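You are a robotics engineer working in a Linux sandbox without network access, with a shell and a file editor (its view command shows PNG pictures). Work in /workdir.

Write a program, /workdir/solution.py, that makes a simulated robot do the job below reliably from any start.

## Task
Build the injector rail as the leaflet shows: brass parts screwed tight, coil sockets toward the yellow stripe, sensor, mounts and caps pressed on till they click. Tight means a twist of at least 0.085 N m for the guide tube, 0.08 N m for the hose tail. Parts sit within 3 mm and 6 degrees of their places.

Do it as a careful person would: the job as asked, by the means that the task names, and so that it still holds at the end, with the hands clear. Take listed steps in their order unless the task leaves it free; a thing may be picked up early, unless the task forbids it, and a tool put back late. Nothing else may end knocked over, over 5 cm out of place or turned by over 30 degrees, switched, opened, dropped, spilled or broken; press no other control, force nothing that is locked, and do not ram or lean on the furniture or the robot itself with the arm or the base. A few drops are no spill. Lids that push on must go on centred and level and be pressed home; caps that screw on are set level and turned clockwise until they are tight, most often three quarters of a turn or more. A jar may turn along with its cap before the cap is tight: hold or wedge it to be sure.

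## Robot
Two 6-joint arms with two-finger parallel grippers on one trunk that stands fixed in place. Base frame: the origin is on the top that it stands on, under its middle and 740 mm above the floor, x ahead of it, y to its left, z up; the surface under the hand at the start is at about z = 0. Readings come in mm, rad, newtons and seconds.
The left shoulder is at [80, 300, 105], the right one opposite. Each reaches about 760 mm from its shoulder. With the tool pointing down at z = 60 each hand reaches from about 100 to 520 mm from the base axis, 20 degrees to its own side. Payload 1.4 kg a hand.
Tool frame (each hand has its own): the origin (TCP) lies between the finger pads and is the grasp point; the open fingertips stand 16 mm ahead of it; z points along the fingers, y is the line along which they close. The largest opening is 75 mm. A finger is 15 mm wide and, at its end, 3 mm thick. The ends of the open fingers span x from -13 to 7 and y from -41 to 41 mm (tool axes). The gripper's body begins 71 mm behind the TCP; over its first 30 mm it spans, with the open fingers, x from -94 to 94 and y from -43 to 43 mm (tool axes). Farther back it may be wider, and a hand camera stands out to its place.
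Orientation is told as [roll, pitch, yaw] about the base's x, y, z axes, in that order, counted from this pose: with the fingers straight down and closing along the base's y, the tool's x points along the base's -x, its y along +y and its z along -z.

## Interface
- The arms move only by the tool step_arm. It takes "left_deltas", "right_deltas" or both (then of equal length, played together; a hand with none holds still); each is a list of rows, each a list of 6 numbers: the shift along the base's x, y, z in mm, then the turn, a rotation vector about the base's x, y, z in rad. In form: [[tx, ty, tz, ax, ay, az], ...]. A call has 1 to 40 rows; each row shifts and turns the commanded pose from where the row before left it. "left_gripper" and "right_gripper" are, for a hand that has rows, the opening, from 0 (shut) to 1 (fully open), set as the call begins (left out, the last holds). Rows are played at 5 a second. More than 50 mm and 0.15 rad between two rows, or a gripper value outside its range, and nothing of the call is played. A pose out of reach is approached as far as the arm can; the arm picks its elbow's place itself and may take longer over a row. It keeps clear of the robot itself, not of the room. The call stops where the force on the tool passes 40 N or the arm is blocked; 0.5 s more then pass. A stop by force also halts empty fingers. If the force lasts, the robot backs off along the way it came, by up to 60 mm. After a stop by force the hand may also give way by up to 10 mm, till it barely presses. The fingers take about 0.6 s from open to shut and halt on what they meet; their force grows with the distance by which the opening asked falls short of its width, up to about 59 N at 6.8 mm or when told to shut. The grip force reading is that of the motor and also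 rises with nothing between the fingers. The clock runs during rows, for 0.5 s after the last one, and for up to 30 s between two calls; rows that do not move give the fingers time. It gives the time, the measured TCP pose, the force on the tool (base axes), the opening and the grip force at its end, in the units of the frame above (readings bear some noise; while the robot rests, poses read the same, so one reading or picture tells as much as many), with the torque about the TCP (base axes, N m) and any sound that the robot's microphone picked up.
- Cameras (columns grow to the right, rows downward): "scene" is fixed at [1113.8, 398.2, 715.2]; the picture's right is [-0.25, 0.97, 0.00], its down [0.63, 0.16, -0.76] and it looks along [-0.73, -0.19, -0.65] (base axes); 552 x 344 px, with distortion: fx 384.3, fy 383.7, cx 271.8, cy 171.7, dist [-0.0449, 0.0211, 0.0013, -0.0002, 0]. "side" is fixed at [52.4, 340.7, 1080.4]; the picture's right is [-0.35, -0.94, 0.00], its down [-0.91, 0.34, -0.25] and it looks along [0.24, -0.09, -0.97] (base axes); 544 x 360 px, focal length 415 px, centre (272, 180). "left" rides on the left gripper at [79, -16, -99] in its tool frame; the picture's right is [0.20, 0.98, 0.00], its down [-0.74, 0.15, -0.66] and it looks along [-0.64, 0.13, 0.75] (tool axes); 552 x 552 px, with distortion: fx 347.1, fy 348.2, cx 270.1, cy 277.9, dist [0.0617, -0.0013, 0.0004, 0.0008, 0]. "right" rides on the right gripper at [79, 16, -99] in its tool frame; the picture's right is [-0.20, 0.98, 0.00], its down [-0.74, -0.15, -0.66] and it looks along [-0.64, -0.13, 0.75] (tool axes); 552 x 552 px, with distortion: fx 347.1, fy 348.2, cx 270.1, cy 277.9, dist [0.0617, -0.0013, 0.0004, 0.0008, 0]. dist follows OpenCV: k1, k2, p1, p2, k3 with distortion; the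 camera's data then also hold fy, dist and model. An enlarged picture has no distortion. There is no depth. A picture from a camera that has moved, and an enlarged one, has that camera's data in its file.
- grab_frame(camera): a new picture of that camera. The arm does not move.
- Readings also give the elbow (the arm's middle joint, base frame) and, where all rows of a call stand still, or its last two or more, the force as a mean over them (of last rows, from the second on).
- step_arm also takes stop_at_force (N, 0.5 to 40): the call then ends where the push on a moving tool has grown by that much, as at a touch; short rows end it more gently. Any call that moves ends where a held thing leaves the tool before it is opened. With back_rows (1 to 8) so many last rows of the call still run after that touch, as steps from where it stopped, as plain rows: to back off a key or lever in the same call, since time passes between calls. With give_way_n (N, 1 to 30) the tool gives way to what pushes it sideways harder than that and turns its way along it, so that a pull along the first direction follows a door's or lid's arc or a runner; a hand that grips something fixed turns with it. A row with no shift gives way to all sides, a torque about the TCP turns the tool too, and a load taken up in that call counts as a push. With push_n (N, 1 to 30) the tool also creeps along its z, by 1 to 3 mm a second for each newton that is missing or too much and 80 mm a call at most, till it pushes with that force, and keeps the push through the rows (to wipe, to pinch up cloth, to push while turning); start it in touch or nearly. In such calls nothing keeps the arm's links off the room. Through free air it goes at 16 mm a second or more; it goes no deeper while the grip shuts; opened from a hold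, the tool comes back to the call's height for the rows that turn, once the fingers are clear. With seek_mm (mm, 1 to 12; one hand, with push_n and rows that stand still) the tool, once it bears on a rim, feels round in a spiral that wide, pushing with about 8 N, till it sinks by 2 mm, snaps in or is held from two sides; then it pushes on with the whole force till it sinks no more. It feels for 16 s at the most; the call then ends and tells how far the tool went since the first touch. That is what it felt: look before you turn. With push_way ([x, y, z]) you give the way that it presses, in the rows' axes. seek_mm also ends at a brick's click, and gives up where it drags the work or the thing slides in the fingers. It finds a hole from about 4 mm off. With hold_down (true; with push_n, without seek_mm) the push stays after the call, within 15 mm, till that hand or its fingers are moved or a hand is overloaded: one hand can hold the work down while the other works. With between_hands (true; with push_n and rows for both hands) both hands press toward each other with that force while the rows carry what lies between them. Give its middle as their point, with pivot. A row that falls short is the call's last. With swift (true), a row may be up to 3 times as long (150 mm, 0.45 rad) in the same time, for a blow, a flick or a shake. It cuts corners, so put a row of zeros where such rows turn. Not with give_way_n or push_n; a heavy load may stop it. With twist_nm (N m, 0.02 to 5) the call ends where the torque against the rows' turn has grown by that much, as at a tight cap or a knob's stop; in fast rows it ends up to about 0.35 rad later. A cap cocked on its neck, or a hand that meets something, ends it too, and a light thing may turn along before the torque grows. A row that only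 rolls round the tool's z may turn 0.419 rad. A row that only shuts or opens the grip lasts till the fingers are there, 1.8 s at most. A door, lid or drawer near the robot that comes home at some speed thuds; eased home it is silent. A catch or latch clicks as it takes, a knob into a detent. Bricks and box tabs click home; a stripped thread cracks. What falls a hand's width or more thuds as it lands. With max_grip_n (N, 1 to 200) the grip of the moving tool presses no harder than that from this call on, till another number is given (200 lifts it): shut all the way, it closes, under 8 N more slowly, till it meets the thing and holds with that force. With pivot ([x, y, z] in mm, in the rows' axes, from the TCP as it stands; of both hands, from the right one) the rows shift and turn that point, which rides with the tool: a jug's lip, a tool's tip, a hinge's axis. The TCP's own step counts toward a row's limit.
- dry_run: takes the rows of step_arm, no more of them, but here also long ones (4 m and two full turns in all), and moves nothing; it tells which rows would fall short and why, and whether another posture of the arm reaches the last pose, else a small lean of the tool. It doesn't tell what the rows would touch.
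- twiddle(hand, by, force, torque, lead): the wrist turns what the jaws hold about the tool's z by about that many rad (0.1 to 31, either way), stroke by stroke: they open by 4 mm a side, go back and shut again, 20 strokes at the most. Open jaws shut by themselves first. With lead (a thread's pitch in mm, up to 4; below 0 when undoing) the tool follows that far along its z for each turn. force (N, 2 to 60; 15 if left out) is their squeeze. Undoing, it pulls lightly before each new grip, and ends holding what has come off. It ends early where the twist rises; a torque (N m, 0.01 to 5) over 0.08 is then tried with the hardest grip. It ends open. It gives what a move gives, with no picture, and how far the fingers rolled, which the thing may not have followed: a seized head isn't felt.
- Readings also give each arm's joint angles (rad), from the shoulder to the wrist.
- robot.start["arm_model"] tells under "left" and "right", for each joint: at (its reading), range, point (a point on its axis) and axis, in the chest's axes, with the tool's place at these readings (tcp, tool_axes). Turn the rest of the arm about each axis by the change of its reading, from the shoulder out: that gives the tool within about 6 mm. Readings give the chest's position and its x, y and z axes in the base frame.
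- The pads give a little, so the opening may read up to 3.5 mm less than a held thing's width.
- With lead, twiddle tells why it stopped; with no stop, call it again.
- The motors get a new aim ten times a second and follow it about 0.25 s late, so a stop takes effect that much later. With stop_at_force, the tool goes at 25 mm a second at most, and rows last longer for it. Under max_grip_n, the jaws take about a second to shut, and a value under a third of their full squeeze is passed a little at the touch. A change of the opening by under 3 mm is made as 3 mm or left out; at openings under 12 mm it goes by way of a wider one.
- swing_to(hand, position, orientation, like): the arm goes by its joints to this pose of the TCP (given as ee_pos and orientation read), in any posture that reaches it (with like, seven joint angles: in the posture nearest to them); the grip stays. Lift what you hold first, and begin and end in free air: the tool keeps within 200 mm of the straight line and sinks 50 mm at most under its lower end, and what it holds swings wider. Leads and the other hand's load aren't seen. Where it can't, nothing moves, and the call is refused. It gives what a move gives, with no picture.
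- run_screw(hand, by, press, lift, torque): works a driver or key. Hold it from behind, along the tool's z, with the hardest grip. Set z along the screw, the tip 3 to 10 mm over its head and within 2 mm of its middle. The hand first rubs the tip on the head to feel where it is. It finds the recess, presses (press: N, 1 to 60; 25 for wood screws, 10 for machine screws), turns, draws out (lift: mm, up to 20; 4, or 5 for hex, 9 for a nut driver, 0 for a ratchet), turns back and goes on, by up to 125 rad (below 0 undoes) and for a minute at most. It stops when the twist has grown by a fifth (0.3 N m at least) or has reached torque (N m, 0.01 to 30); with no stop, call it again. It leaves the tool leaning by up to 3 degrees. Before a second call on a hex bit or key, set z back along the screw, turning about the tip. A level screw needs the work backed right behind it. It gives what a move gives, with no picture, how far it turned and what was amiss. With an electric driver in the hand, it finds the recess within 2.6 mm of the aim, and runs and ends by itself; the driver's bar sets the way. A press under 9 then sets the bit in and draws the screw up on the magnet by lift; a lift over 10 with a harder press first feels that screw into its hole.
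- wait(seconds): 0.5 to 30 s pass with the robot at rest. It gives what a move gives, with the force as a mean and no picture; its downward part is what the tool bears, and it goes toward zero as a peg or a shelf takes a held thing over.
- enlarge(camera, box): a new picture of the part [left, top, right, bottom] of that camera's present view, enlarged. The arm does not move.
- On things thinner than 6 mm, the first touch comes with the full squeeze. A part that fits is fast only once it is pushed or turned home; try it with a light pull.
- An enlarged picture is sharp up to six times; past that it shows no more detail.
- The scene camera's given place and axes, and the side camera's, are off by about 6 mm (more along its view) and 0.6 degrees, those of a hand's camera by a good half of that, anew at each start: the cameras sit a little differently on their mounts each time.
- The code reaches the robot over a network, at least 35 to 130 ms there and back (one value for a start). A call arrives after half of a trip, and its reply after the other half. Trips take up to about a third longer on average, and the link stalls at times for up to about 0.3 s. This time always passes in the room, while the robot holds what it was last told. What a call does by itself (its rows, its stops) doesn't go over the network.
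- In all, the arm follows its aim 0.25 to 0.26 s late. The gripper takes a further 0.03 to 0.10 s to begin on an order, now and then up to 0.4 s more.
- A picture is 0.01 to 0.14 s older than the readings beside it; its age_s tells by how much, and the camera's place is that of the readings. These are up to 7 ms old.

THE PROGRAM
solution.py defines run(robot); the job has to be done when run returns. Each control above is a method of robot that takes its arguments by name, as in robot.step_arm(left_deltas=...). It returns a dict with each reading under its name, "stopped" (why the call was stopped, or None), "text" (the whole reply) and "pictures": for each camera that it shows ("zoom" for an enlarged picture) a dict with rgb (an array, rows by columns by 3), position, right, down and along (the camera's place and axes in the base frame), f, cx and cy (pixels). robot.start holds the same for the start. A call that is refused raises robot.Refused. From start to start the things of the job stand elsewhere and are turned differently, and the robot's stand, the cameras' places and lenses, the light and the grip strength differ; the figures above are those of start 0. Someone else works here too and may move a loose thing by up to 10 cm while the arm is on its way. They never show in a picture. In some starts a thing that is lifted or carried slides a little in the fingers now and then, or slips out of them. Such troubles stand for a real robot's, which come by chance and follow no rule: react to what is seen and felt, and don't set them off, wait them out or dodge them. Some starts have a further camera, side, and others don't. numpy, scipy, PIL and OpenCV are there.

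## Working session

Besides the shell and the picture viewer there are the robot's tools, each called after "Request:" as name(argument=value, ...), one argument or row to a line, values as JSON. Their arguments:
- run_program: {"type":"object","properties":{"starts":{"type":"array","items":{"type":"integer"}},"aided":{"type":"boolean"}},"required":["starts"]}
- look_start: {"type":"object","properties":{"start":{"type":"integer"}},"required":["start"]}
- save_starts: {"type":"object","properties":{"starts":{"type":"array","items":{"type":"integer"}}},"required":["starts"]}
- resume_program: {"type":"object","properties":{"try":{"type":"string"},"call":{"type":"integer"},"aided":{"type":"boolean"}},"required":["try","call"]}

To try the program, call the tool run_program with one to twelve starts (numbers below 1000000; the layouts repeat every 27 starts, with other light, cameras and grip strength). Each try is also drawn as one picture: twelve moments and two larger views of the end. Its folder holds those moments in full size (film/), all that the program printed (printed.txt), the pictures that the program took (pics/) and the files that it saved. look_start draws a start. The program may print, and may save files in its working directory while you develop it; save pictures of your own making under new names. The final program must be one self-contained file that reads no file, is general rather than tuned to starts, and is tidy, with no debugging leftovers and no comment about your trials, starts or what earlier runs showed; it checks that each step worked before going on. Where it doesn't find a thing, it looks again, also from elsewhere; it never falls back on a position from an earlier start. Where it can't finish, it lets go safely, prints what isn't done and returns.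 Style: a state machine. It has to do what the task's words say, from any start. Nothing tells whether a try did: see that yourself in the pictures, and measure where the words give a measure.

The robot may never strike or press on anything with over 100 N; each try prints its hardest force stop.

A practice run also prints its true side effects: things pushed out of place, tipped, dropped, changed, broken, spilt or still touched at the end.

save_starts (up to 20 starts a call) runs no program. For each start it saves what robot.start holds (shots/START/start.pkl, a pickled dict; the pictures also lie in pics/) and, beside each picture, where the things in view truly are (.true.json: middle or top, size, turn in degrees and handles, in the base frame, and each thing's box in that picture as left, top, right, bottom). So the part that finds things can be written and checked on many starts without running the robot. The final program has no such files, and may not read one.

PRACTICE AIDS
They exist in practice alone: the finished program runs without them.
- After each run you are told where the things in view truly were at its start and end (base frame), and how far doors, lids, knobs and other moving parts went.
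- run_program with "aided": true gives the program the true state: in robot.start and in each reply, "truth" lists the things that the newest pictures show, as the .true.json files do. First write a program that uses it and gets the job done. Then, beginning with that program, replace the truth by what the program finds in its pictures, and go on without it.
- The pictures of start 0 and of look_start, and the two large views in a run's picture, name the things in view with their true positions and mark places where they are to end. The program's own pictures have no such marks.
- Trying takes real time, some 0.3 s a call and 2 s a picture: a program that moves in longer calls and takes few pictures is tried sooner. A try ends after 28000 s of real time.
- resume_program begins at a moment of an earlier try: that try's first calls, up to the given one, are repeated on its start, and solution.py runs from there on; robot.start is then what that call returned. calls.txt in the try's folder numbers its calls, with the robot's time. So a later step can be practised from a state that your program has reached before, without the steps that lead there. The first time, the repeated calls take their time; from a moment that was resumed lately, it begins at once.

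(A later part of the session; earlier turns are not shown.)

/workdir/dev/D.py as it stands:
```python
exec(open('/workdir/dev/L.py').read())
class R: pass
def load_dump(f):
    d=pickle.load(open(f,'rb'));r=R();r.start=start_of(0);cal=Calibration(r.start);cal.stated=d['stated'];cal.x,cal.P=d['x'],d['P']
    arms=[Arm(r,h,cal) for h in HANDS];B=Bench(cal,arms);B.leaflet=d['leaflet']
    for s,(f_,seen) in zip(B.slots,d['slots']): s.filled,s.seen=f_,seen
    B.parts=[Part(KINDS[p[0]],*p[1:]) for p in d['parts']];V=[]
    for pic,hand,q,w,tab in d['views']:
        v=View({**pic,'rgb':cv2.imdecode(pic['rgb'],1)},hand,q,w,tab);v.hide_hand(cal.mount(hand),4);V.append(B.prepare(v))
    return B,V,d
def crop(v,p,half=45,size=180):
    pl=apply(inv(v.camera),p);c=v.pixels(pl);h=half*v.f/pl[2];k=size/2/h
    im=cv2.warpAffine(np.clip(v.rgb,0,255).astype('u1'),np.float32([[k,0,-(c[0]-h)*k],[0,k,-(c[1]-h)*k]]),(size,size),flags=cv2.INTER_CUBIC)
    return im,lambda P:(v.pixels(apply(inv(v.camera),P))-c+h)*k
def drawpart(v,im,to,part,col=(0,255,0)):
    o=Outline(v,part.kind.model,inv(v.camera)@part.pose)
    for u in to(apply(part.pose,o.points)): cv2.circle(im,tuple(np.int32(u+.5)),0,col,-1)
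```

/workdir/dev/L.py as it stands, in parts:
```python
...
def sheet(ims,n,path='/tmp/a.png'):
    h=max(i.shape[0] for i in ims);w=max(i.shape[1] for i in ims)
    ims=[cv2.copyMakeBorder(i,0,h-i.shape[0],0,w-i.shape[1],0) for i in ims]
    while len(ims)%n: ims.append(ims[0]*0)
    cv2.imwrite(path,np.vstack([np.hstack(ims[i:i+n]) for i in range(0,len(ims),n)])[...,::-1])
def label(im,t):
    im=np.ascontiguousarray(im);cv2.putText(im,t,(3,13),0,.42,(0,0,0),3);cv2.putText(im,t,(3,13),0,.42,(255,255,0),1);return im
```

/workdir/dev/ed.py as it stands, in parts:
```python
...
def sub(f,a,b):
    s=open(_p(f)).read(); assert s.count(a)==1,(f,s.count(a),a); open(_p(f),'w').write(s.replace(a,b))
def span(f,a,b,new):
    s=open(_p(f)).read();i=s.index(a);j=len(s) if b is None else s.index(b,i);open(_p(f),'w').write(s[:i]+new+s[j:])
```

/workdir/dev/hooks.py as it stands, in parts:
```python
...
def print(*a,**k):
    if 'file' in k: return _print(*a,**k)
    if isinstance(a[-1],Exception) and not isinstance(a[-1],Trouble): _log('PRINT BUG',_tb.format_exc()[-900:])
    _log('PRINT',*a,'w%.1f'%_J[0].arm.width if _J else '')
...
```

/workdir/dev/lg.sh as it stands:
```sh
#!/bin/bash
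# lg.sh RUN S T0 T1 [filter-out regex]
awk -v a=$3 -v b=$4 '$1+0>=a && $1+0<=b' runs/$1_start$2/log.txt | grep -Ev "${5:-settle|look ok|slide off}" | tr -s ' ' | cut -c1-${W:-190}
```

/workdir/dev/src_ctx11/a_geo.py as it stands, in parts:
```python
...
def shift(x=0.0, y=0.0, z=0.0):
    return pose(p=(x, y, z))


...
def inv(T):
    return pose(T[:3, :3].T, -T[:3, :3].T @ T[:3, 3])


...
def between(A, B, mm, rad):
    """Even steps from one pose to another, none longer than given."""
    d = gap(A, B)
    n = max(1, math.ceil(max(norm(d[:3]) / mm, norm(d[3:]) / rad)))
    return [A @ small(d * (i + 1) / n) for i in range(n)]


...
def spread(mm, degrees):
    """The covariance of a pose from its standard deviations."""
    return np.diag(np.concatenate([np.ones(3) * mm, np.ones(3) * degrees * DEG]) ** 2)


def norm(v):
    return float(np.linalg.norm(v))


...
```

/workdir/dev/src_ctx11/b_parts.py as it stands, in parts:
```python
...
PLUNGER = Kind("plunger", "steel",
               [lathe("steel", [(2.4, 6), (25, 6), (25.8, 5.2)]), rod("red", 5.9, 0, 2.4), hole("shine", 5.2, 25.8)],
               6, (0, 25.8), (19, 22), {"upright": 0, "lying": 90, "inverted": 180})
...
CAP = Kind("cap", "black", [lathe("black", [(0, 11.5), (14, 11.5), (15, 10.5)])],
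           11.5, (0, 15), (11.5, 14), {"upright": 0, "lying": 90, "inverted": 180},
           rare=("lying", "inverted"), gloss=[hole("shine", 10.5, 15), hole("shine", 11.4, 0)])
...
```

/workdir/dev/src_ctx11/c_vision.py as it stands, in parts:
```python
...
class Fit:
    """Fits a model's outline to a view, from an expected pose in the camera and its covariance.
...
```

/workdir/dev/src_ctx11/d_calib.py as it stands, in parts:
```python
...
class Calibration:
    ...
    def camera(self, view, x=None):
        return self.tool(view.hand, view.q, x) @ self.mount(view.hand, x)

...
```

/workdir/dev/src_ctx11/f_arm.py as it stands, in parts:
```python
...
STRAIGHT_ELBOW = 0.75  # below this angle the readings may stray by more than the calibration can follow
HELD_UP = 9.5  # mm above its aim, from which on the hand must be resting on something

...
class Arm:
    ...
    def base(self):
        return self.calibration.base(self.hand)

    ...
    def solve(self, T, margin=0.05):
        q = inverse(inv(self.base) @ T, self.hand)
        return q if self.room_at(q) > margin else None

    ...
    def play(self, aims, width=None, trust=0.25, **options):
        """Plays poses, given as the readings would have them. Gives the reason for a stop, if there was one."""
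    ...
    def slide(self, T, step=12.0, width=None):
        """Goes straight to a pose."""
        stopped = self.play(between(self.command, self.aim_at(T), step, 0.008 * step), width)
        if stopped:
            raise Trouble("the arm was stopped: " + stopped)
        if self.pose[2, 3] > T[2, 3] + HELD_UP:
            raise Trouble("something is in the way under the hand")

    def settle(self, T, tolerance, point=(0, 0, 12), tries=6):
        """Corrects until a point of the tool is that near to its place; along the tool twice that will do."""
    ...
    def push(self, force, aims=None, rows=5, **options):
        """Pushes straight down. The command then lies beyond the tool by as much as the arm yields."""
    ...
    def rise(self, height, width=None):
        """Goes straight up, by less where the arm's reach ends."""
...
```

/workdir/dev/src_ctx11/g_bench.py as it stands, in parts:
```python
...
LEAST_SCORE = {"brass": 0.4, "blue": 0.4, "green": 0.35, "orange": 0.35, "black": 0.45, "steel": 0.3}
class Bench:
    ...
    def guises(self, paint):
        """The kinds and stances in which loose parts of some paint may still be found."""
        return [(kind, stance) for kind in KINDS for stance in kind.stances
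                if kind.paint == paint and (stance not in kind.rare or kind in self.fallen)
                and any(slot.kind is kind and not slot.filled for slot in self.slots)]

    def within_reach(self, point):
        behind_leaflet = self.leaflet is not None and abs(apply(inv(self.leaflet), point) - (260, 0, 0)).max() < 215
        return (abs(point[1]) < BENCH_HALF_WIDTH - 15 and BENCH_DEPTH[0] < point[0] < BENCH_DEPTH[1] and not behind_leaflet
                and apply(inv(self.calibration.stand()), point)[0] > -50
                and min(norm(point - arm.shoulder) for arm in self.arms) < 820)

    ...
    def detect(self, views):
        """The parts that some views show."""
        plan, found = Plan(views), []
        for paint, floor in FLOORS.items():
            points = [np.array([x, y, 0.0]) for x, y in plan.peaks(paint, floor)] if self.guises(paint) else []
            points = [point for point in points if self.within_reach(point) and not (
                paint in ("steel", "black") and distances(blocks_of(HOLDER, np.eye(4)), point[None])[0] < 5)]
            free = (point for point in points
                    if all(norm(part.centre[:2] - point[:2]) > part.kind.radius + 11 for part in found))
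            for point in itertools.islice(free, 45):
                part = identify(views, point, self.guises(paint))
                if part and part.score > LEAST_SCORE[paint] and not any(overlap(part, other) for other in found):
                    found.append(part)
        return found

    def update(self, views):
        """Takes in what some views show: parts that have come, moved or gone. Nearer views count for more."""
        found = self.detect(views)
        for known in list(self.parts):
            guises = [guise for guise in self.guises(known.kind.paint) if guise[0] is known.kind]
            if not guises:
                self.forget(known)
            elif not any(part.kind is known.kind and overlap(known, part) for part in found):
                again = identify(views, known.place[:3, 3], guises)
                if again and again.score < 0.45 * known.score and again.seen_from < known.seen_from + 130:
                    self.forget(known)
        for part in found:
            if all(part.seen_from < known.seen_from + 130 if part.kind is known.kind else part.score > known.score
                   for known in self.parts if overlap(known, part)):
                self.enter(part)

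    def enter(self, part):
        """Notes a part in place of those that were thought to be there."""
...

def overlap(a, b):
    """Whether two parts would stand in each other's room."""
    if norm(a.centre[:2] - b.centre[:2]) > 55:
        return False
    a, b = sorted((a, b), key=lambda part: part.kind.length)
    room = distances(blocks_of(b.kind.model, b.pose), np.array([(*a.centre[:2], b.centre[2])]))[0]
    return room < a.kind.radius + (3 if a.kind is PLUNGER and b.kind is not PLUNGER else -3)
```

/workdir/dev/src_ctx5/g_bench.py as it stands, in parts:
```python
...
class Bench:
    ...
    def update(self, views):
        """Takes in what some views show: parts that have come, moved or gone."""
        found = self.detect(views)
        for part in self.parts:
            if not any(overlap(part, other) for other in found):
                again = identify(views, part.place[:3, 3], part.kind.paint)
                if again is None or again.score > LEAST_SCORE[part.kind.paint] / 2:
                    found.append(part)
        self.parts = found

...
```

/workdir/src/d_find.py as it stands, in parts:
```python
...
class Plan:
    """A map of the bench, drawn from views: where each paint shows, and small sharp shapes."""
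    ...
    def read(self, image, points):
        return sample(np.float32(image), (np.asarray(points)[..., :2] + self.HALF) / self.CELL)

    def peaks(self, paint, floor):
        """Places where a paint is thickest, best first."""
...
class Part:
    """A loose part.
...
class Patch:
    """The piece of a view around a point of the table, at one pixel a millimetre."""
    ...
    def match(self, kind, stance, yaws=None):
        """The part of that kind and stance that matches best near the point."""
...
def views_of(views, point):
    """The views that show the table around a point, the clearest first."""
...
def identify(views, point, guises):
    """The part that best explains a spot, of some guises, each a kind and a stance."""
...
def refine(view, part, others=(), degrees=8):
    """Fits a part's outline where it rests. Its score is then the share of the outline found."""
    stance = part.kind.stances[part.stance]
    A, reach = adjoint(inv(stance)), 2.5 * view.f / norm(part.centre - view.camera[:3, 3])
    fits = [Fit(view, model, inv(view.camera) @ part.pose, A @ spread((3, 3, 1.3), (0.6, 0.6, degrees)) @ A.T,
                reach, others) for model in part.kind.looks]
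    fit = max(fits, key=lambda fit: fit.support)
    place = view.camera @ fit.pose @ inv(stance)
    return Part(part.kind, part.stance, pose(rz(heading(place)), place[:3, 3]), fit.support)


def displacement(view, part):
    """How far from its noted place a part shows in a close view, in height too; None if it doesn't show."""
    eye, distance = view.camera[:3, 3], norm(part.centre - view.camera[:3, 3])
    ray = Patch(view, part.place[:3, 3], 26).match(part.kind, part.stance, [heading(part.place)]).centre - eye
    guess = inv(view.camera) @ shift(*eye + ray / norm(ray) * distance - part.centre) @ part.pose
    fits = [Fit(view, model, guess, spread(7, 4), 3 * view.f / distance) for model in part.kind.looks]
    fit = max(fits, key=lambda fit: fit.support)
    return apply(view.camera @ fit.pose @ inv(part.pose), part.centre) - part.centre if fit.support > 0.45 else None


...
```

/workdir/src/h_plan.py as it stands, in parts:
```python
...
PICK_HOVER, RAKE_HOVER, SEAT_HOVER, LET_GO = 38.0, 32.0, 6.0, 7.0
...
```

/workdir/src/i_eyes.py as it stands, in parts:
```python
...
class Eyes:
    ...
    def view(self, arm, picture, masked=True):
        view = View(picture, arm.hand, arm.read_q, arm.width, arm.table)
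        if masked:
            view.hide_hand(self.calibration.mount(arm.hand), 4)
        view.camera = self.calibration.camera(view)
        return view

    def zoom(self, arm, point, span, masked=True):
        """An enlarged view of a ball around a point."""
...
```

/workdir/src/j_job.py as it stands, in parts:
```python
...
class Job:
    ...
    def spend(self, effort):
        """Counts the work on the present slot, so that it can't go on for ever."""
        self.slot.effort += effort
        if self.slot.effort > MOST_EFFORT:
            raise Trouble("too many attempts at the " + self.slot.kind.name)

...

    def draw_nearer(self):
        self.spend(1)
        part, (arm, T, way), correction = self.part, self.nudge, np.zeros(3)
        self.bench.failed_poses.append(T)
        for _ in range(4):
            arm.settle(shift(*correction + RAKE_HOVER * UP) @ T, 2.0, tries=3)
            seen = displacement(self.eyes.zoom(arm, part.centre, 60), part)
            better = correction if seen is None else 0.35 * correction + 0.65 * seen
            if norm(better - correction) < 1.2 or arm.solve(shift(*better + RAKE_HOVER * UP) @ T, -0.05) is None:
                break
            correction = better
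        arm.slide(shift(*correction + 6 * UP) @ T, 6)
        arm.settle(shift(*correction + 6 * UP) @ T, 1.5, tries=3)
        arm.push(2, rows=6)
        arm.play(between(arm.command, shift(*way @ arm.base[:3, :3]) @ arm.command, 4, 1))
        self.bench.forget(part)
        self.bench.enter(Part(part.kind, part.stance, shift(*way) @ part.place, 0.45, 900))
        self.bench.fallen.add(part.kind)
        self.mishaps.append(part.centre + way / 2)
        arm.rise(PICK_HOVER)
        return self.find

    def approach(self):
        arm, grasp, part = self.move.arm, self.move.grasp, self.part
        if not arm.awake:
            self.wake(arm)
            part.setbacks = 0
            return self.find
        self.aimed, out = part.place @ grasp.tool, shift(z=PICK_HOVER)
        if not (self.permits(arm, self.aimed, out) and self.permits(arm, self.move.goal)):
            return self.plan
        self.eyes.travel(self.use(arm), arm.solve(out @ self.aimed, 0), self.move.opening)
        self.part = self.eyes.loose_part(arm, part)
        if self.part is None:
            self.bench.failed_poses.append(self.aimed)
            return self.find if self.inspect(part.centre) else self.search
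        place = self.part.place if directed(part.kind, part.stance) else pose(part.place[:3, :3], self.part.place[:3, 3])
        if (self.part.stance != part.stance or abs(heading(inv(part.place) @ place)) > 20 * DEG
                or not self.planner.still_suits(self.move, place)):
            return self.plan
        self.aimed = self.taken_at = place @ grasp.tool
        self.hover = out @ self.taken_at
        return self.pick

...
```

```bash
cd /workdir && W=170 dev/lg.sh 037 30 150 420 'settle|look |slide off|PLAN|REACH|FIND|plan plu|parts|PUT_BACK|BACK_OFF' | head -50; python dev/sh.py 037_3:288-345 ; sed -n 1,50p src/d_find.py; grep -n -B1 -A22 "^def shades" src/c_vision.py
```

```text
 163.4 loose plunger upright [ 29.9 -346.4 11.5] sup 0.72 upright d[13.7 8.8 2.4] z0.9 dyaw -3
 163.4 nudge left tip[ 0. 0. 25.9] ax[-1.6 -9.4 -3. ] way[91.9 77.1 0. ]
 187.0 DRAW_NEARER #81 
 188.6 displacement [-11.5 -7.5 -0.5] 0.69 [-22.7 76.9 31. -1.9 4.4 78.9]
 193.1 #87 step_arm {'push_n': 2} F [-5.1 1.7 1.8] M [ 4. -2. 2.] w 0.0 tcp [749.4 -21.1 27.8] | 
 199.7 before rise tip [ 130.4 -259.7 17.1] F [ 4.2 -2.4 -1.4] tcp [681.4 73.8 28.4]
 204.8 SEARCH #92 
 223.9 SEARCH #108 
 223.9 COMB #108 
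 245.4 SEARCH #113 
 265.2 SEARCH #129 
 265.2 COMB #129 
 295.3 SEARCH #136 
 313.2 SEARCH #152 
 313.2 COMB #152 
 334.6 SEARCH #157 
 356.6 SEARCH #173 
 356.6 COMB #173 
 391.9 loose plunger upright [115.1 -72.7 12.9] sup 0.17 None
 391.9 SEARCH #184 
 413.0 SEARCH #200 
 413.0 COMB #200 
10
# ------------------------------------------------------------- finding parts

class Plan:
    """A map of the bench, drawn from views: where each paint shows, and small sharp shapes."""

    PAINTS = ("brass", "blue", "green", "orange", "black")
    CELL, HALF = 2.0, 540.0

    def __init__(self, views):
        cell = self.CELL
        size = (round(2 * self.HALF / cell),) * 2
        sums, self.seen = np.zeros((len(self.PAINTS) + 2, *size), np.float32), np.zeros(size, np.float32)
        for view in views:
            to_camera = inv(view.camera) @ shift(-self.HALF, -self.HALF, 11)
            lens = np.array([[view.f, 0, view.centre[0]], [0, view.f, view.centre[1]], [0, 0, 1]])
            H = lens @ (to_camera[:3, [0, 1, 3]] * [cell, cell, 1])

            def laid_flat(image):
                return cv2.warpPerspective(np.float32(image), H, size, flags=cv2.INTER_LINEAR | cv2.WARP_INVERSE_MAP,
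                                           borderMode=cv2.BORDER_REPLICATE)
            uv = np.stack(np.meshgrid(*(np.linspace(0, n - 1, 24) for n in view.size)), -1)
            steep = cv2.resize(np.maximum(-(view.rays(uv) @ view.camera[2, :3]), 0), view.size)
            ahead = np.add.outer(H[2, 1] * np.arange(size[1]), H[2, 0] * np.arange(size[0])) + H[2, 2] > 0
            weight = np.pad(np.where(view.open & (steep > 0.4), steep ** 4, 0)[1:-1, 1:-1], 1)
            weight = laid_flat(weight) * ahead
            blur = max(0.4, 0.4 * cell * view.f / view.camera[2, 3])
            logs = laid_flat(cv2.GaussianBlur(view.logs, (0, 0), blur))
            paper = np.clip(logs @ np.float32([7.1, -6.9, 0.1]), -1.0, 1.0)
            logs -= cv2.resize(cv2.medianBlur(np.uint8(np.clip(logs[::4, ::4].mean(2) * 80 + 160, 0, 255)), 13)
                               / 80 - 2, size)[..., None].astype(np.float32)
            dx, dy = (cv2.Sobel(logs @ CONTRAST, -1, *d) / 8 for d in ((1, 0), (0, 1)))
            inner = cv2.erode(np.uint8(weight > 0), np.ones((5, 5)))
            xx, xy, yy = (cv2.GaussianBlur(p.sum(2) * inner, (0, 0), 5 / cell) for p in (dx * dx, dx * dy, dy * dy))
            sharp = np.sqrt(np.maximum((xx + yy) / 2 - np.hypot((xx - yy) / 2, xy), 0))
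            sums += np.array([*map(shades(logs).get, self.PAINTS), sharp, paper]) * weight
            self.seen += weight
        self.maps = dict(zip((*self.PAINTS, "steel", "paper"), sums / (self.seen + 0.01)))

    def read(self, image, points):
        return sample(np.float32(image), (np.asarray(points)[..., :2] + self.HALF) / self.CELL)

    def peaks(self, paint, floor):
        """Places where a paint is thickest, best first."""
        image = self.maps[paint]
        if paint != "steel":
            image = cv2.GaussianBlur(image, (0, 0), (8 if paint in ("brass", "orange") else 5) / self.CELL)
        top = cv2.dilate(image, np.ones((2 * round(11 / self.CELL) + 1,) * 2))
        rows, columns = np.nonzero((image >= top) & (image > floor))
        return [np.array([columns[i], rows[i]]) * self.CELL - self.HALF for i in np.argsort(-image[rows, columns])]

23-
24:def shades(logs):
25-    """For each paint, how surely each pixel shows it and no other."""
26-    a, b = logs @ np.float32([1, -0.5, -0.5]), logs @ np.float32([0, 0.866, -0.866])
27-    hue, strength = np.arctan2(b, a) / np.float32(DEG), np.clip((np.hypot(a, b) - 0.1) / 0.25, 0, 1)
28-    result = {paint: strength * np.clip(np.minimum(hue - low, high - hue) / 6 + 0.5, 0, 1)
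29-              for paint, (low, high) in HUES.items()}
30-    result["black"] = np.clip(1 - 2 * strength, 0, 1) * np.clip((-logs.mean(-1) - 0.15) / 0.55, 0, 1)
31-    return result
32-
33-
34-def table_colour(pictures):
35-    """The most common colour in a camera's pictures."""
36-    pixels = np.concatenate([cv2.blur(p["rgb"], (5, 5))[4:270:8, 4::8].reshape(-1, 3) for p in pictures])
37-    pixels = pixels[(pixels.min(1) > 50) & (pixels.max(1) < 235)].astype(float)
38-    chroma = np.log(pixels[:, [0, 2]] / pixels[:, [1]])
39-    centre = np.median(chroma, axis=0)
40-    for radius in (0.08, 0.05, 0.04, 0.04):
41-        distance = np.linalg.norm(chroma - centre, axis=1)
42-        near = distance <= max(radius, np.percentile(distance, 10))
43-        centre = chroma[near].mean(0)
44-    return np.median(pixels[near, 1]) * np.exp([centre[0], 0, centre[1]])
45-
46-
```

View /tmp/a.png

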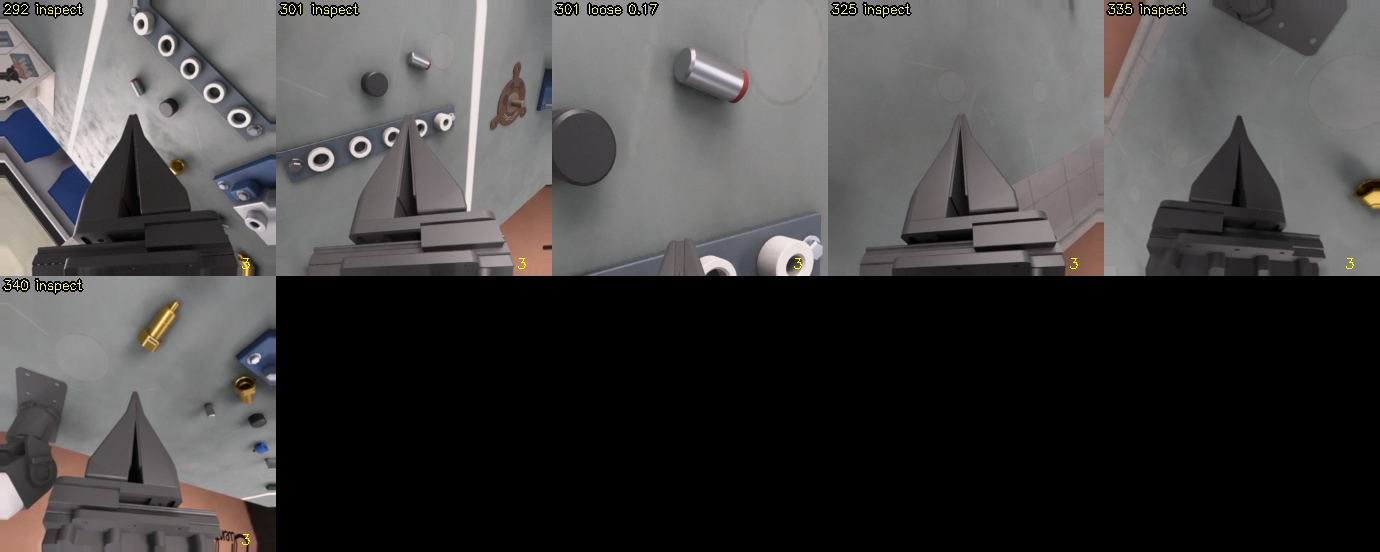

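```bash
cd /workdir && python - <<'E'
exec(open('/workdir/dev/D.py').read())
for f in sorted(glob.glob('runs/037_start3/d_029*update*')+glob.glob('runs/037_start3/d_03[01]*update*')+glob.glob('runs/037_start30/d_02[0-2]*update*')):
    B,V,d=load_dump(f);print(f,len(V),V[0].hand,[(p.stance,p.centre.round(),round(p.score,2)) for p in B.parts if p.kind is PLUNGER])
    plan=Plan(V);pk=plan.peaks('steel',.012);near=[(i,p) for i,p in enumerate(pk) if norm(p-[40,-325])<30];print('  peaks',near,[B.within_reach(np.array([*p,0])) for _,p in near])
    for _,p in near:
        r=identify(V,np.array([*p,0.]),B.guises('steel'));print('   ',r and (r.stance,r.centre,r.score))
E
```

```text
runs/037_start3/d_0292_update1.pkl 1 right [('upright', array([-172., -152.,   13.]), np.float64(0.57)), ('upright', array([-125.,  105.,   13.]), np.float64(0.55)), ('upright', array([-90., -78.,  13.]), np.float64(0.35)), ('upright', array([  24., -305.,   12.]), 0.45)]
  peaks [(8, array([  44., -322.])), (9, array([  42., -304.]))] [True, True]
    ('lying', array([  45.38, -314.99,    6.  ]), np.float64(0.6139665110319686))
    ('lying', array([  50.2 , -317.41,    6.  ]), np.float64(0.6080455326068334))
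runs/037_start3/d_0301_update1.pkl 1 right [('upright', array([-172., -152.,   13.]), np.float64(0.57)), ('upright', array([-125.,  105.,   13.]), np.float64(0.55)), ('upright', array([-90., -78.,  13.]), np.float64(0.35)), ('upright', array([  24., -305.,   12.]), 0.45)]
  peaks [(4, array([  40., -330.])), (6, array([  46., -308.]))] [True, True]
    ('lying', array([  43.14, -322.58,    6.  ]), np.float64(0.4457256373427102))
    ('lying', array([  43.51, -320.45,    6.  ]), np.float64(0.550315667360678))
runs/037_start3/d_0316_update6.pkl 6 right [('upright', array([-175., -153.,   13.]), np.float64(0.59)), ('upright', array([-91., -75.,  13.]), np.float64(0.58)), ('upright', array([-125.,  105.,   13.]), np.float64(0.41))]
  peaks [(32, array([  38., -306.]))] [True]
    ('lying', array([  33.54, -320.45,    6.  ]), np.float64(0.27181127456411114))
runs/037_start30/d_0204_update1.pkl 1 left [('upright', array([-172., -152.,   13.]), np.float64(0.6)), ('upright', array([-88., -77.,  13.]), np.float64(0.69)), ('upright', array([-125.,  107.,   13.]), np.float64(0.59))]
  peaks [(4, array([  44., -338.]))] [True]
    ('upright', array([  46.26, -343.46,   12.93]), np.float64(0.1894376099234329))
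runs/037_start30/d_0223_update8.pkl 8 left [('upright', array([-88., -74.,  13.]), np.float64(0.61)), ('upright', array([-124.,  107.,   13.]), np.float64(0.49)), ('upright', array([-172., -152.,   13.]), np.float64(0.58))]
  peaks [] []
```

```bash
cd /workdir && python - <<'E'
exec(open('/workdir/dev/D.py').read())
ims=[]
for f in sorted(glob.glob('runs/037_start3/d_029*update*')+glob.glob('runs/037_start3/d_0[345]*update*')+glob.glob('runs/037_start30/d_0[2345]*update*')):
    B,V,d=load_dump(f);P0=np.array([38,-327,0.]);W=views_of(V,P0)
    if not W: continue
    print(f[5:],len(V),V[0].hand,'dist %d'%norm(W[0].camera[:3,3]-P0),[(p.kind.name,p.stance,p.centre.round(),round(float(p.score),2)) for p in B.parts if norm(p.centre-P0)<30],end=' ')
    pk=Plan(V).peaks('steel',.012);near=[(i,p) for i,p in enumerate(pk) if norm(p-P0[:2])<30]
    for i,p in near:
        for reach in (12,18):
            r=Patch(W[0],np.array([*p,0.]),reach).match(PLUNGER,'lying');print(i,p,reach,r.centre[:2].round(),'%.2f'%r.score,end=' | ')
    print();ims.append(label(crop(W[0],P0,50,150)[0],f[9:].replace('start','')[:9]))
sheet(ims,9)
E
```

```text
037_start3/d_0292_update1.pkl 1 right dist 287 [('plunger', 'upright', array([  24., -305.,   12.]), 0.45), ('cap', 'upright', array([  46., -315.,    8.]), 0.53)] 8 [  44. -322.] 12 [  45. -315.] 0.71 | 8 [  44. -322.] 18 [  45. -315.] 0.71 | 9 [  42. -304.] 12 [  50. -317.] 0.71 | 9 [  42. -304.] 18 [  50. -317.] 0.71 | 
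037_start3/d_0301_update1.pkl 1 right dist 233 [('plunger', 'upright', array([  24., -305.,   12.]), 0.45), ('cap', 'upright', array([  46., -315.,    8.]), 0.53)] 4 [  40. -330.] 12 [  43. -323.] 0.55 | 4 [  40. -330.] 18 [  43. -323.] 0.55 | 6 [  46. -308.] 12 [  44. -320.] 0.65 | 6 [  46. -308.] 18 [  44. -320.] 0.65 | 
037_start3/d_0316_update6.pkl 6 right dist 697 [('cap', 'upright', array([  46., -315.,    8.]), 0.53)] 32 [  38. -306.] 12 [  32. -311.] 0.38 | 32 [  38. -306.] 18 [  32. -311.] 0.38 | 
037_start3/d_0409_update8.pkl 8 left dist 643 [('cap', 'upright', array([  46., -315.,    8.]), 0.53)] 46 [  42. -312.] 12 [  36. -314.] 0.31 | 46 [  42. -312.] 18 [  36. -314.] 0.31 | 
037_start3/d_0506_update8.pkl 8 left dist 640 [('cap', 'upright', array([  46., -315.,    8.]), 0.53)] 49 [  40. -312.] 12 [  37. -319.] 0.30 | 49 [  40. -312.] 18 [  37. -319.] 0.30 | 
037_start3/d_0526_update1.pkl 1 left dist 431 [('cap', 'upright', array([  46., -315.,    8.]), 0.53)] 
037_start3/d_0530_update1.pkl 1 left dist 474 [('cap', 'upright', array([  46., -315.,    8.]), 0.53)] 16 [  30. -316.] 12 [  33. -329.] 0.44 | 16 [  30. -316.] 18 [  33. -329.] 0.44 | 
037_start3/d_0534_update1.pkl 1 left dist 452 [('cap', 'upright', array([  46., -315.,    8.]), 0.53)] 10 [  46. -306.] 12 [  39. -325.] 0.37 | 10 [  46. -306.] 18 [  39. -325.] 0.37 | 13 [  32. -334.] 12 [  36. -318.] 0.39 | 13 [  32. -334.] 18 [  36. -318.] 0.39 | 
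037_start3/d_0560_update8.pkl 8 left dist 641 [('cap', 'upright', array([  46., -315.,    8.]), 0.53)] 46 [  42. -312.] 12 [  40. -317.] 0.27 | 46 [  42. -312.] 18 [  40. -317.] 0.27 | 
037_start30/d_0204_update1.pkl 1 left dist 218 [] 4 [  44. -338.] 12 [  49. -351.] 0.18 | 4 [  44. -338.] 18 [  37. -354.] 0.20 | 
037_start30/d_0373_update1.pkl 1 left dist 409 [] 
037_start30/d_0391_update1.pkl 1 left dist 430 [] 
037_start30/d_0441_update6.pkl 6 right dist 697 [('plunger', 'upright', array([  30., -336.,   13.]), 0.49)] 30 [  26. -324.] 12 [  30. -340.] 0.41 | 30 [  26. -324.] 18 [  31. -342.] 0.47 | 
037_start30/d_0453_update1.pkl 1 right dist 425 [('plunger', 'upright', array([  30., -336.,   13.]), 0.49), ('plunger', 'upright', array([  34., -346.,   13.]), 0.59)] 9 [  32. -328.] 12 [  35. -353.] 0.50 | 9 [  32. -328.] 18 [  35. -353.] 0.50 | 
037_start30/d_0473_update1.pkl 1 right dist 486 [('plunger', 'upright', array([  35., -349.,   12.]), 0.8)] 10 [  26. -330.] 12 [  36. -349.] 0.44 | 10 [  26. -330.] 18 [  36. -349.] 0.44 | 13 [  38. -356.] 12 [  35. -349.] 0.55 | 13 [  38. -356.] 18 [  35. -349.] 0.55 | 
037_start30/d_0496_update1.pkl 1 right dist 498 [('plunger', 'upright', array([  35., -347.,   12.]), 0.73)] 14 [  16. -334.] 12 [  34. -349.] 0.47 | 14 [  16. -334.] 18 [  34. -349.] 0.47 | 23 [  42. -354.] 12 [  34. -349.] 0.55 | 23 [  42. -354.] 18 [  34. -349.] 0.55 | 
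037_start30/d_0529_update1.pkl 1 right dist 506 [('plunger', 'upright', array([  40., -308.,   12.]), 0.45), ('plunger', 'lying', array([  41., -331.,    6.]), 0.37)] 14 [  38. -314.] 12 [  41. -331.] 0.47 | 14 [  38. -314.] 18 [  41. -331.] 0.47 | 15 [  32. -338.] 12 [  41. -331.] 0.42 | 15 [  32. -338.] 18 [  41. -331.] 0.42 | 
037_start30/d_0534_update1.pkl 1 right dist 297 [('plunger', 'lying', array([  40., -322.,    6.]), 0.4)] 6 [  40. -332.] 12 [  41. -321.] 0.50 | 6 [  40. -332.] 18 [  41. -321.] 0.50 | 7 [  42. -310.] 12 [  42. -321.] 0.58 | 7 [  42. -310.] 18 [  42. -321.] 0.58 | 
037_start30/d_0571_update1.pkl 1 left dist 290 [('plunger', 'lying', array([  36., -331.,    6.]), 0.46)] 3 [  32. -340.] 12 [  36. -331.] 0.56 | 3 [  32. -340.] 18 [  36. -331.] 0.56 | 4 [  36. -316.] 12 [  36. -330.] 0.53 | 4 [  36. -316.] 18 [  36. -330.] 0.53 | 
037_start30/d_0575_update1.pkl 1 left dist 496 [('plunger', 'lying', array([  36., -331.,    6.]), 0.46)] 12 [  48. -312.] 12 [  38. -333.] 0.37 | 12 [  48. -312.] 18 [  38. -333.] 0.37 | 18 [  34. -346.] 12 [  39. -331.] 0.34 | 18 [  34. -346.] 18 [  39. -331.] 0.34 | 
```

View /tmp/a.png

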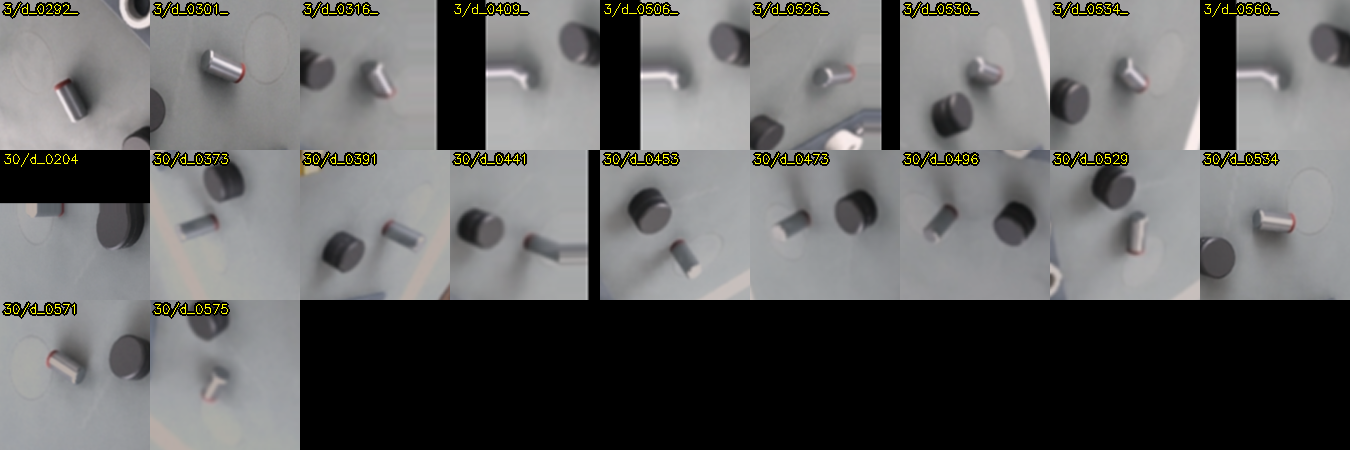

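```bash
cd /workdir && W=170 dev/lg.sh 037 30 440 620 'settle|look |slide off|PLAN|REACH|FIND|plan plu|parts|PUT_BACK|BACK_OFF' | head -50; python - <<'E'
exec(open('/workdir/dev/D.py').read())
for f in ('37_start30/d_0373','37_start30/d_0391','37_start3/d_0526'):
    B,V,d=load_dump(f'runs/0{f}_update1.pkl');P0=np.array([33,-340,0.]);plan=Plan(V)
    pk=[p for p in plan.peaks('steel',.003) if B.within_reach(np.array([*p,0]))]
    for i,p in enumerate(pk):
        if norm(p-P0[:2])<30:
            t0=time.time();r=identify(V,np.array([*p,0.]),B.guises('steel'));print(f,i,len(pk),p,plan.read(plan.maps['steel'],p[None,None]),plan.read(plan.seen,p[None,None])*100,r and (r.stance,r.centre,r.score),time.time()-t0)
E
```

```text
 453.3 loose plunger upright [ 29.8 -335.6 12.9] sup 0.80 upright d[ 5.2 -13.3 -0.8] z-0.8 dyaw -2
 453.3 nudge right tip[ 0. 0. 25.9] ax[ 5.5 -7.8 -3. ] way[ 6.9 39.4 0. ]
 461.9 DRAW_NEARER #219 
 462.7 displacement [ 5.7 16.8 14.2] 0.71 [21.3 80.2 25.6 5. 6.5 75.3]
 465.9 displacement [17.4 10. 5.1] 0.60 [22.1 73.6 36.7 0.6 6.1 75.2]
 467.1 PRINT T something is in the way under the hand w0.0
 467.1 before rise tip [ 48. -339.7 80.1] F [10.6 4.6 -0.7] tcp [765.7 -34.7 65.3]
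 473.3 loose plunger upright [ 34.9 -348.8 12.2] sup 0.73 upright d[0.1 1.6 0. ] z-0.7 dyaw 2
 473.3 nudge right tip[-0.5 0.9 25.9] ax[ 1.4 -9.3 -3.5] way[-20. 34.6 0. ]
 483.0 DRAW_NEARER #233 
 483.8 displacement [ 3. 15.7 11. ] 0.60 [ 20.7 78.4 26.8 10.1 -17.6 -91.6]
 485.9 displacement [ 3.8 12.2 8.3] 0.60 [ 21.3 74.1 33.5 8.3 -18.2 -92.2]
 485.9 displacement [ 3.8 12.2 8.3] 0.60 [ 21.3 74.1 33.5 8.3 -18.2 -92.2]
 487.8 PRINT T something is in the way under the hand w0.0
 487.8 before rise tip [ 37.8 -336.3 52.8] F [2.6 0. 1.4] tcp [760.2 -37.6 42.5]
 496.9 loose plunger upright [ 35.1 -347.2 12.2] sup 0.85 upright d[-1.8 0.1 -0.5] z-1.3 dyaw -1
 496.9 nudge right tip[ 0. 0. 25.9] ax[ 5.5 -7.8 -3. ] way[ 6.9 39.4 0. ]
 504.8 DRAW_NEARER #246 
 507.2 displacement [17.1 13.1 8.4] 0.64 [21.2 77.8 30.7 2.5 6.7 75.5]
 509.3 displacement [17.7 9.9 6.8] 0.57 [22.4 75.9 33.6 1.5 5.6 75.2]
 512.0 displacement [10.4 14.7 12.2] 0.75 [22.9 76.9 30.1 3.8 4.8 74.7]
 514.0 displacement [18. 6.8 6.6] 0.50 [22.8 73.5 37. 0.6 5.2 74.8]
 519.6 #264 step_arm {'push_n': 2} F [12.9 5. -2.9] M [ 0. 14. -2.] w 0.0 tcp [768.2 -31.7 22.7] | 
 522.2 before rise tip [ 55.2 -299.5 17.4] F [13.1 6.5 -3.6] tcp [726.3 -22.5 3.5]
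 534.2 loose plunger upright [ 40.2 -307.7 11.7] sup 0.63 lying d[ 1.1 -13.1 -4.6] z1.1 dyaw 79
 534.2 nudge left tip[ 6.3 5.3 12. ] ax[-1.8 -8.8 -4.4] way[30.6 25.7 0. ]
 556.8 DRAW_NEARER #275 
 558.5 displacement [ -6.5 -14.6 -4. ] 0.72 [-22.5 73.4 30.9 10.5 2. 70.1]
 562.8 #281 step_arm {'push_n': 2} F [-2.3 1.2 0.6] M [3. 4. 1.] w 0.0 tcp [729. -14.4 23.2] | 
 565.4 before rise tip [ 72.7 -290.2 3.3] F [12.4 -5.5 -2.3] tcp [706.6 13.6 20.3]
 575.3 loose plunger lying [ 35.6 -331.2 6. ] sup 0.60 lying d[ 0.5 -1. 0.5] z0.5 dyaw 3
 575.3 nudge left tip[ 6.4 5.4 12. ] ax[-1.3 -9.1 -3.9] way[91.9 77.1 0. ]
 582.9 DRAW_NEARER #291 
 583.8 displacement [-0.3 -4.4 -5. ] 0.75 [-23.5 76.4 28.3 7.2 6.4 74.8]
 584.7 displacement [-1. -5.8 -3.4] 0.76 [-23.7 79.1 23.6 9.2 6.7 74.9]
 584.7 displacement [-1. -5.8 -3.4] 0.75 [-23.7 79.1 23.6 9.2 6.7 74.9]
 588.4 #298 step_arm {'push_n': 2} F [-1.8 1. 1.4] M [-2. -7. -1.] w 0.0 tcp [746.7 -25.1 31.3] | 
 595.0 before rise tip [ 126.6 -254.2 3.7] F [ 3.7 -1.9 -0.6] tcp [676.1 70.6 18.6]
 609.5 loose plunger lying [ 46.2 -326. 6. ] sup 0.62 lying d[-8.4 -2.7 0.5] z0.5 dyaw -1
```

```bash
cd /workdir && python - <<'E'
exec(open('/workdir/dev/D.py').read())
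ims=[]
for f in ('37_start30/d_0373','37_start30/d_0391','37_start3/d_0526'):
    B,V,d=load_dump(f'runs/0{f}_update1.pkl');P0=np.array([33,-340,0.]);plan=Plan(V)
    pk=plan.peaks('steel',.001);v=V[0]
    print(f,v.camera[:3,3],v.camera[2,3]/norm(v.camera[:3,3]-P0),[(i,p,B.within_reach(np.array([*p,0])),plan.read(plan.maps['steel'],p[None,None])*100) for i,p in enumerate(pk) if norm(p-P0[:2])<45])
    m=plan.maps['steel'][50:150,236:336];ims+=[cv2.resize(np.clip(v.rgb*(.6+.4*v.open[...,None]),0,255).astype('u1'),(300,300)),cv2.resize(np.uint8(np.clip(m*8000,0,255))[...,None].repeat(3,2),(300,300))]
sheet(ims,6)
E
```

```text
37_start30/d_0373 [107.74  41.76 163.24] 0.38693454555341095 []
37_start30/d_0391 [144.49  48.71 181.91] 0.4102459650019942 []
37_start3/d_0526 [278.84 -22.73 188.62] 0.4253190446363327 []
```

View /tmp/a.png

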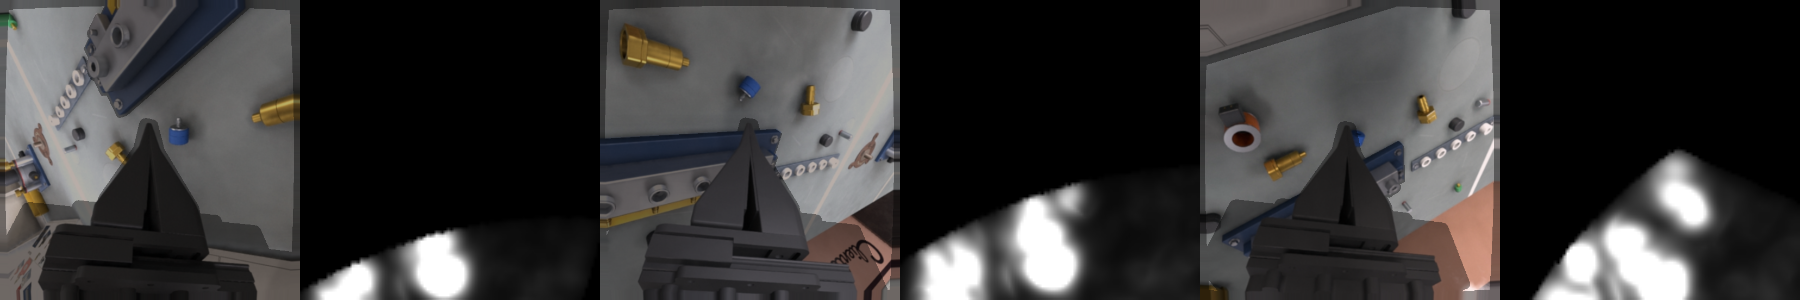

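```bash
cd /workdir && python - <<'E'
exec(open('dev/ed.py').read())
sub('g_bench.py','''            free = (point for point in points
                    if all(norm(part.centre[:2] - point[:2]) > part.kind.radius + 11 for part in found))
            for point in itertools.islice(free, 45):
                part = identify(views, point, self.guises(paint))
                if part and part.score > LEAST_SCORE[paint] and not any(overlap(part, other) for other in found):
                    found.append(part)
''','''            doubtful = [part for part in found if part.kind is CAP and part.score < 0.7]
            free = (point for point in points if all(
                norm(part.centre[:2] - point[:2]) > part.kind.radius + 11 for part in found if part not in doubtful))
            for point in itertools.islice(free, 45):
                part = identify(views, point, self.guises(paint))
                if part and part.score > LEAST_SCORE[paint]:
                    rivals = [other for other in found if overlap(part, other)]
                    if all(other in doubtful and outranks(part, other) for other in rivals):
                        found = [other for other in found if other not in rivals] + [part]
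''')
sub('g_bench.py','''            if all(part.seen_from < known.seen_from + 130 if part.kind is known.kind else part.score > known.score
                   for known in self.parts if overlap(known, part)):
''','''            if all(outranks(part, known) for known in self.parts if overlap(known, part)):
''')
sub('g_bench.py','''def overlap(a, b):''','''def outranks(new, old):
    """Whether a new sighting counts for more than another at its place. A plunger in the shade may pass for a cap."""
    if new.kind is old.kind:
        return new.seen_from < old.seen_from + 130
    return new.score - 0.12 * (new.kind is CAP) > old.score - 0.12 * (old.kind is CAP)


def overlap(a, b):''')
sub('g_bench.py','''parts that have come, moved or gone. Nearer views count for more."""''','''parts that have come, moved or gone."""''')
span('d_find.py','    guess = inv(view.camera) @ shift(*eye','    fit = max(fits, key=lambda fit: fit.support)\n    return apply','''    guesses = [shift(*eye + ray / norm(ray) * (distance + more) - part.centre) @ part.pose for more in (-10, 0, 10)]
    fits = [Fit(view, model, inv(view.camera) @ guess, spread(7, 4), 3 * view.f / distance)
            for guess in guesses for model in part.kind.looks]
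''')
sub('f_arm.py','''HELD_UP = 9.5  # mm above its aim, from which on the hand must be resting on something''','''HELD_UP = 9.5  # mm above its aim, from which on the hand must be resting on something; more when far out''')
sub('f_arm.py','''T[2, 3] + HELD_UP:''','''T[2, 3] + HELD_UP * max(1.0, norm(T[:3, 3] - self.shoulder) / 500):''')
span('j_job.py','    def draw_nearer(self):','    def approach(self):','''    def draw_nearer(self):
        self.spend(1)
        part, (arm, T, way), correction = self.part, self.nudge, np.zeros(3)
        self.bench.failed_poses.append(T)
        hover = shift(z=RAKE_HOVER) @ T
        for _ in range(5):
            arm.settle(shift(*correction) @ hover, 2.0, tries=3)
            seen = displacement(self.eyes.zoom(arm, part.centre, 60), part)
            if seen is None or arm.solve(shift(*seen) @ T, -0.05) is None:
                return self.find
            if norm((arm.pose - hover)[:2, 3] - seen[:2]) < 2:
                break
            correction += 0.7 * (seen - correction)
        arm.push(2, rows=18)
        arm.play(between(arm.command, shift(*way @ arm.base[:3, :3]) @ arm.command, 4, 1))
        self.bench.enter(Part(part.kind, part.stance, shift(*way) @ part.place, 0.45, 900))
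        self.bench.fallen.add(part.kind)
        self.mishaps.append(part.centre + way / 4)
        arm.rise(PICK_HOVER)
        return self.find

''')
E
cat > dev/det1.py <<'E'
exec(open('/workdir/dev/D.py').read())
# which caps get displaced by plungers in detect
_o=outranks
def outranks(a,b):
    r=_o(a,b)
    if a.kind is PLUNGER and b.kind is CAP: print('  ',f[5:],a.stance,a.centre.round(),'%.2f cap %.2f'%(a.score,b.score),r,flush=True)
    return r
for f in sorted(sum([glob.glob(g) for g in sys.argv[1:]],[])):
    B,V,d=load_dump(f)
    if B.guises('steel'): B.detect(V)
E
export OMP_NUM_THREADS=1 OPENBLAS_NUM_THREADS=1
(timeout 500 python dev/det1.py 'runs/029_start8[1-6]/d_*update*' 'runs/037_start3/d_0[23][09]*update*' > /tmp/o1 & timeout 500 python dev/det1.py 'runs/029_start8[7-9]/d_*update*' 'runs/029_start9*/d_*update*' > /tmp/o2; wait); cat /tmp/o1 /tmp/o2 | grep -c False;  cat /tmp/o1 /tmp/o2 | grep True
```

```text
23
   037_start3/d_0292_update1.pkl lying [  45. -315.    6.] 0.61 cap 0.53 True
   029_start90/d_0073_update1.pkl upright [  80. -110.   13.] 0.46 cap 0.50 True
```

```bash
cd /workdir && cat src/*.py dev/hooks.py > solution.py && python -c "import solution" && python -m pyflakes <(cat src/*.py) 2>&1 | head
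```

```text
python3.13: No module named pyflakes
```

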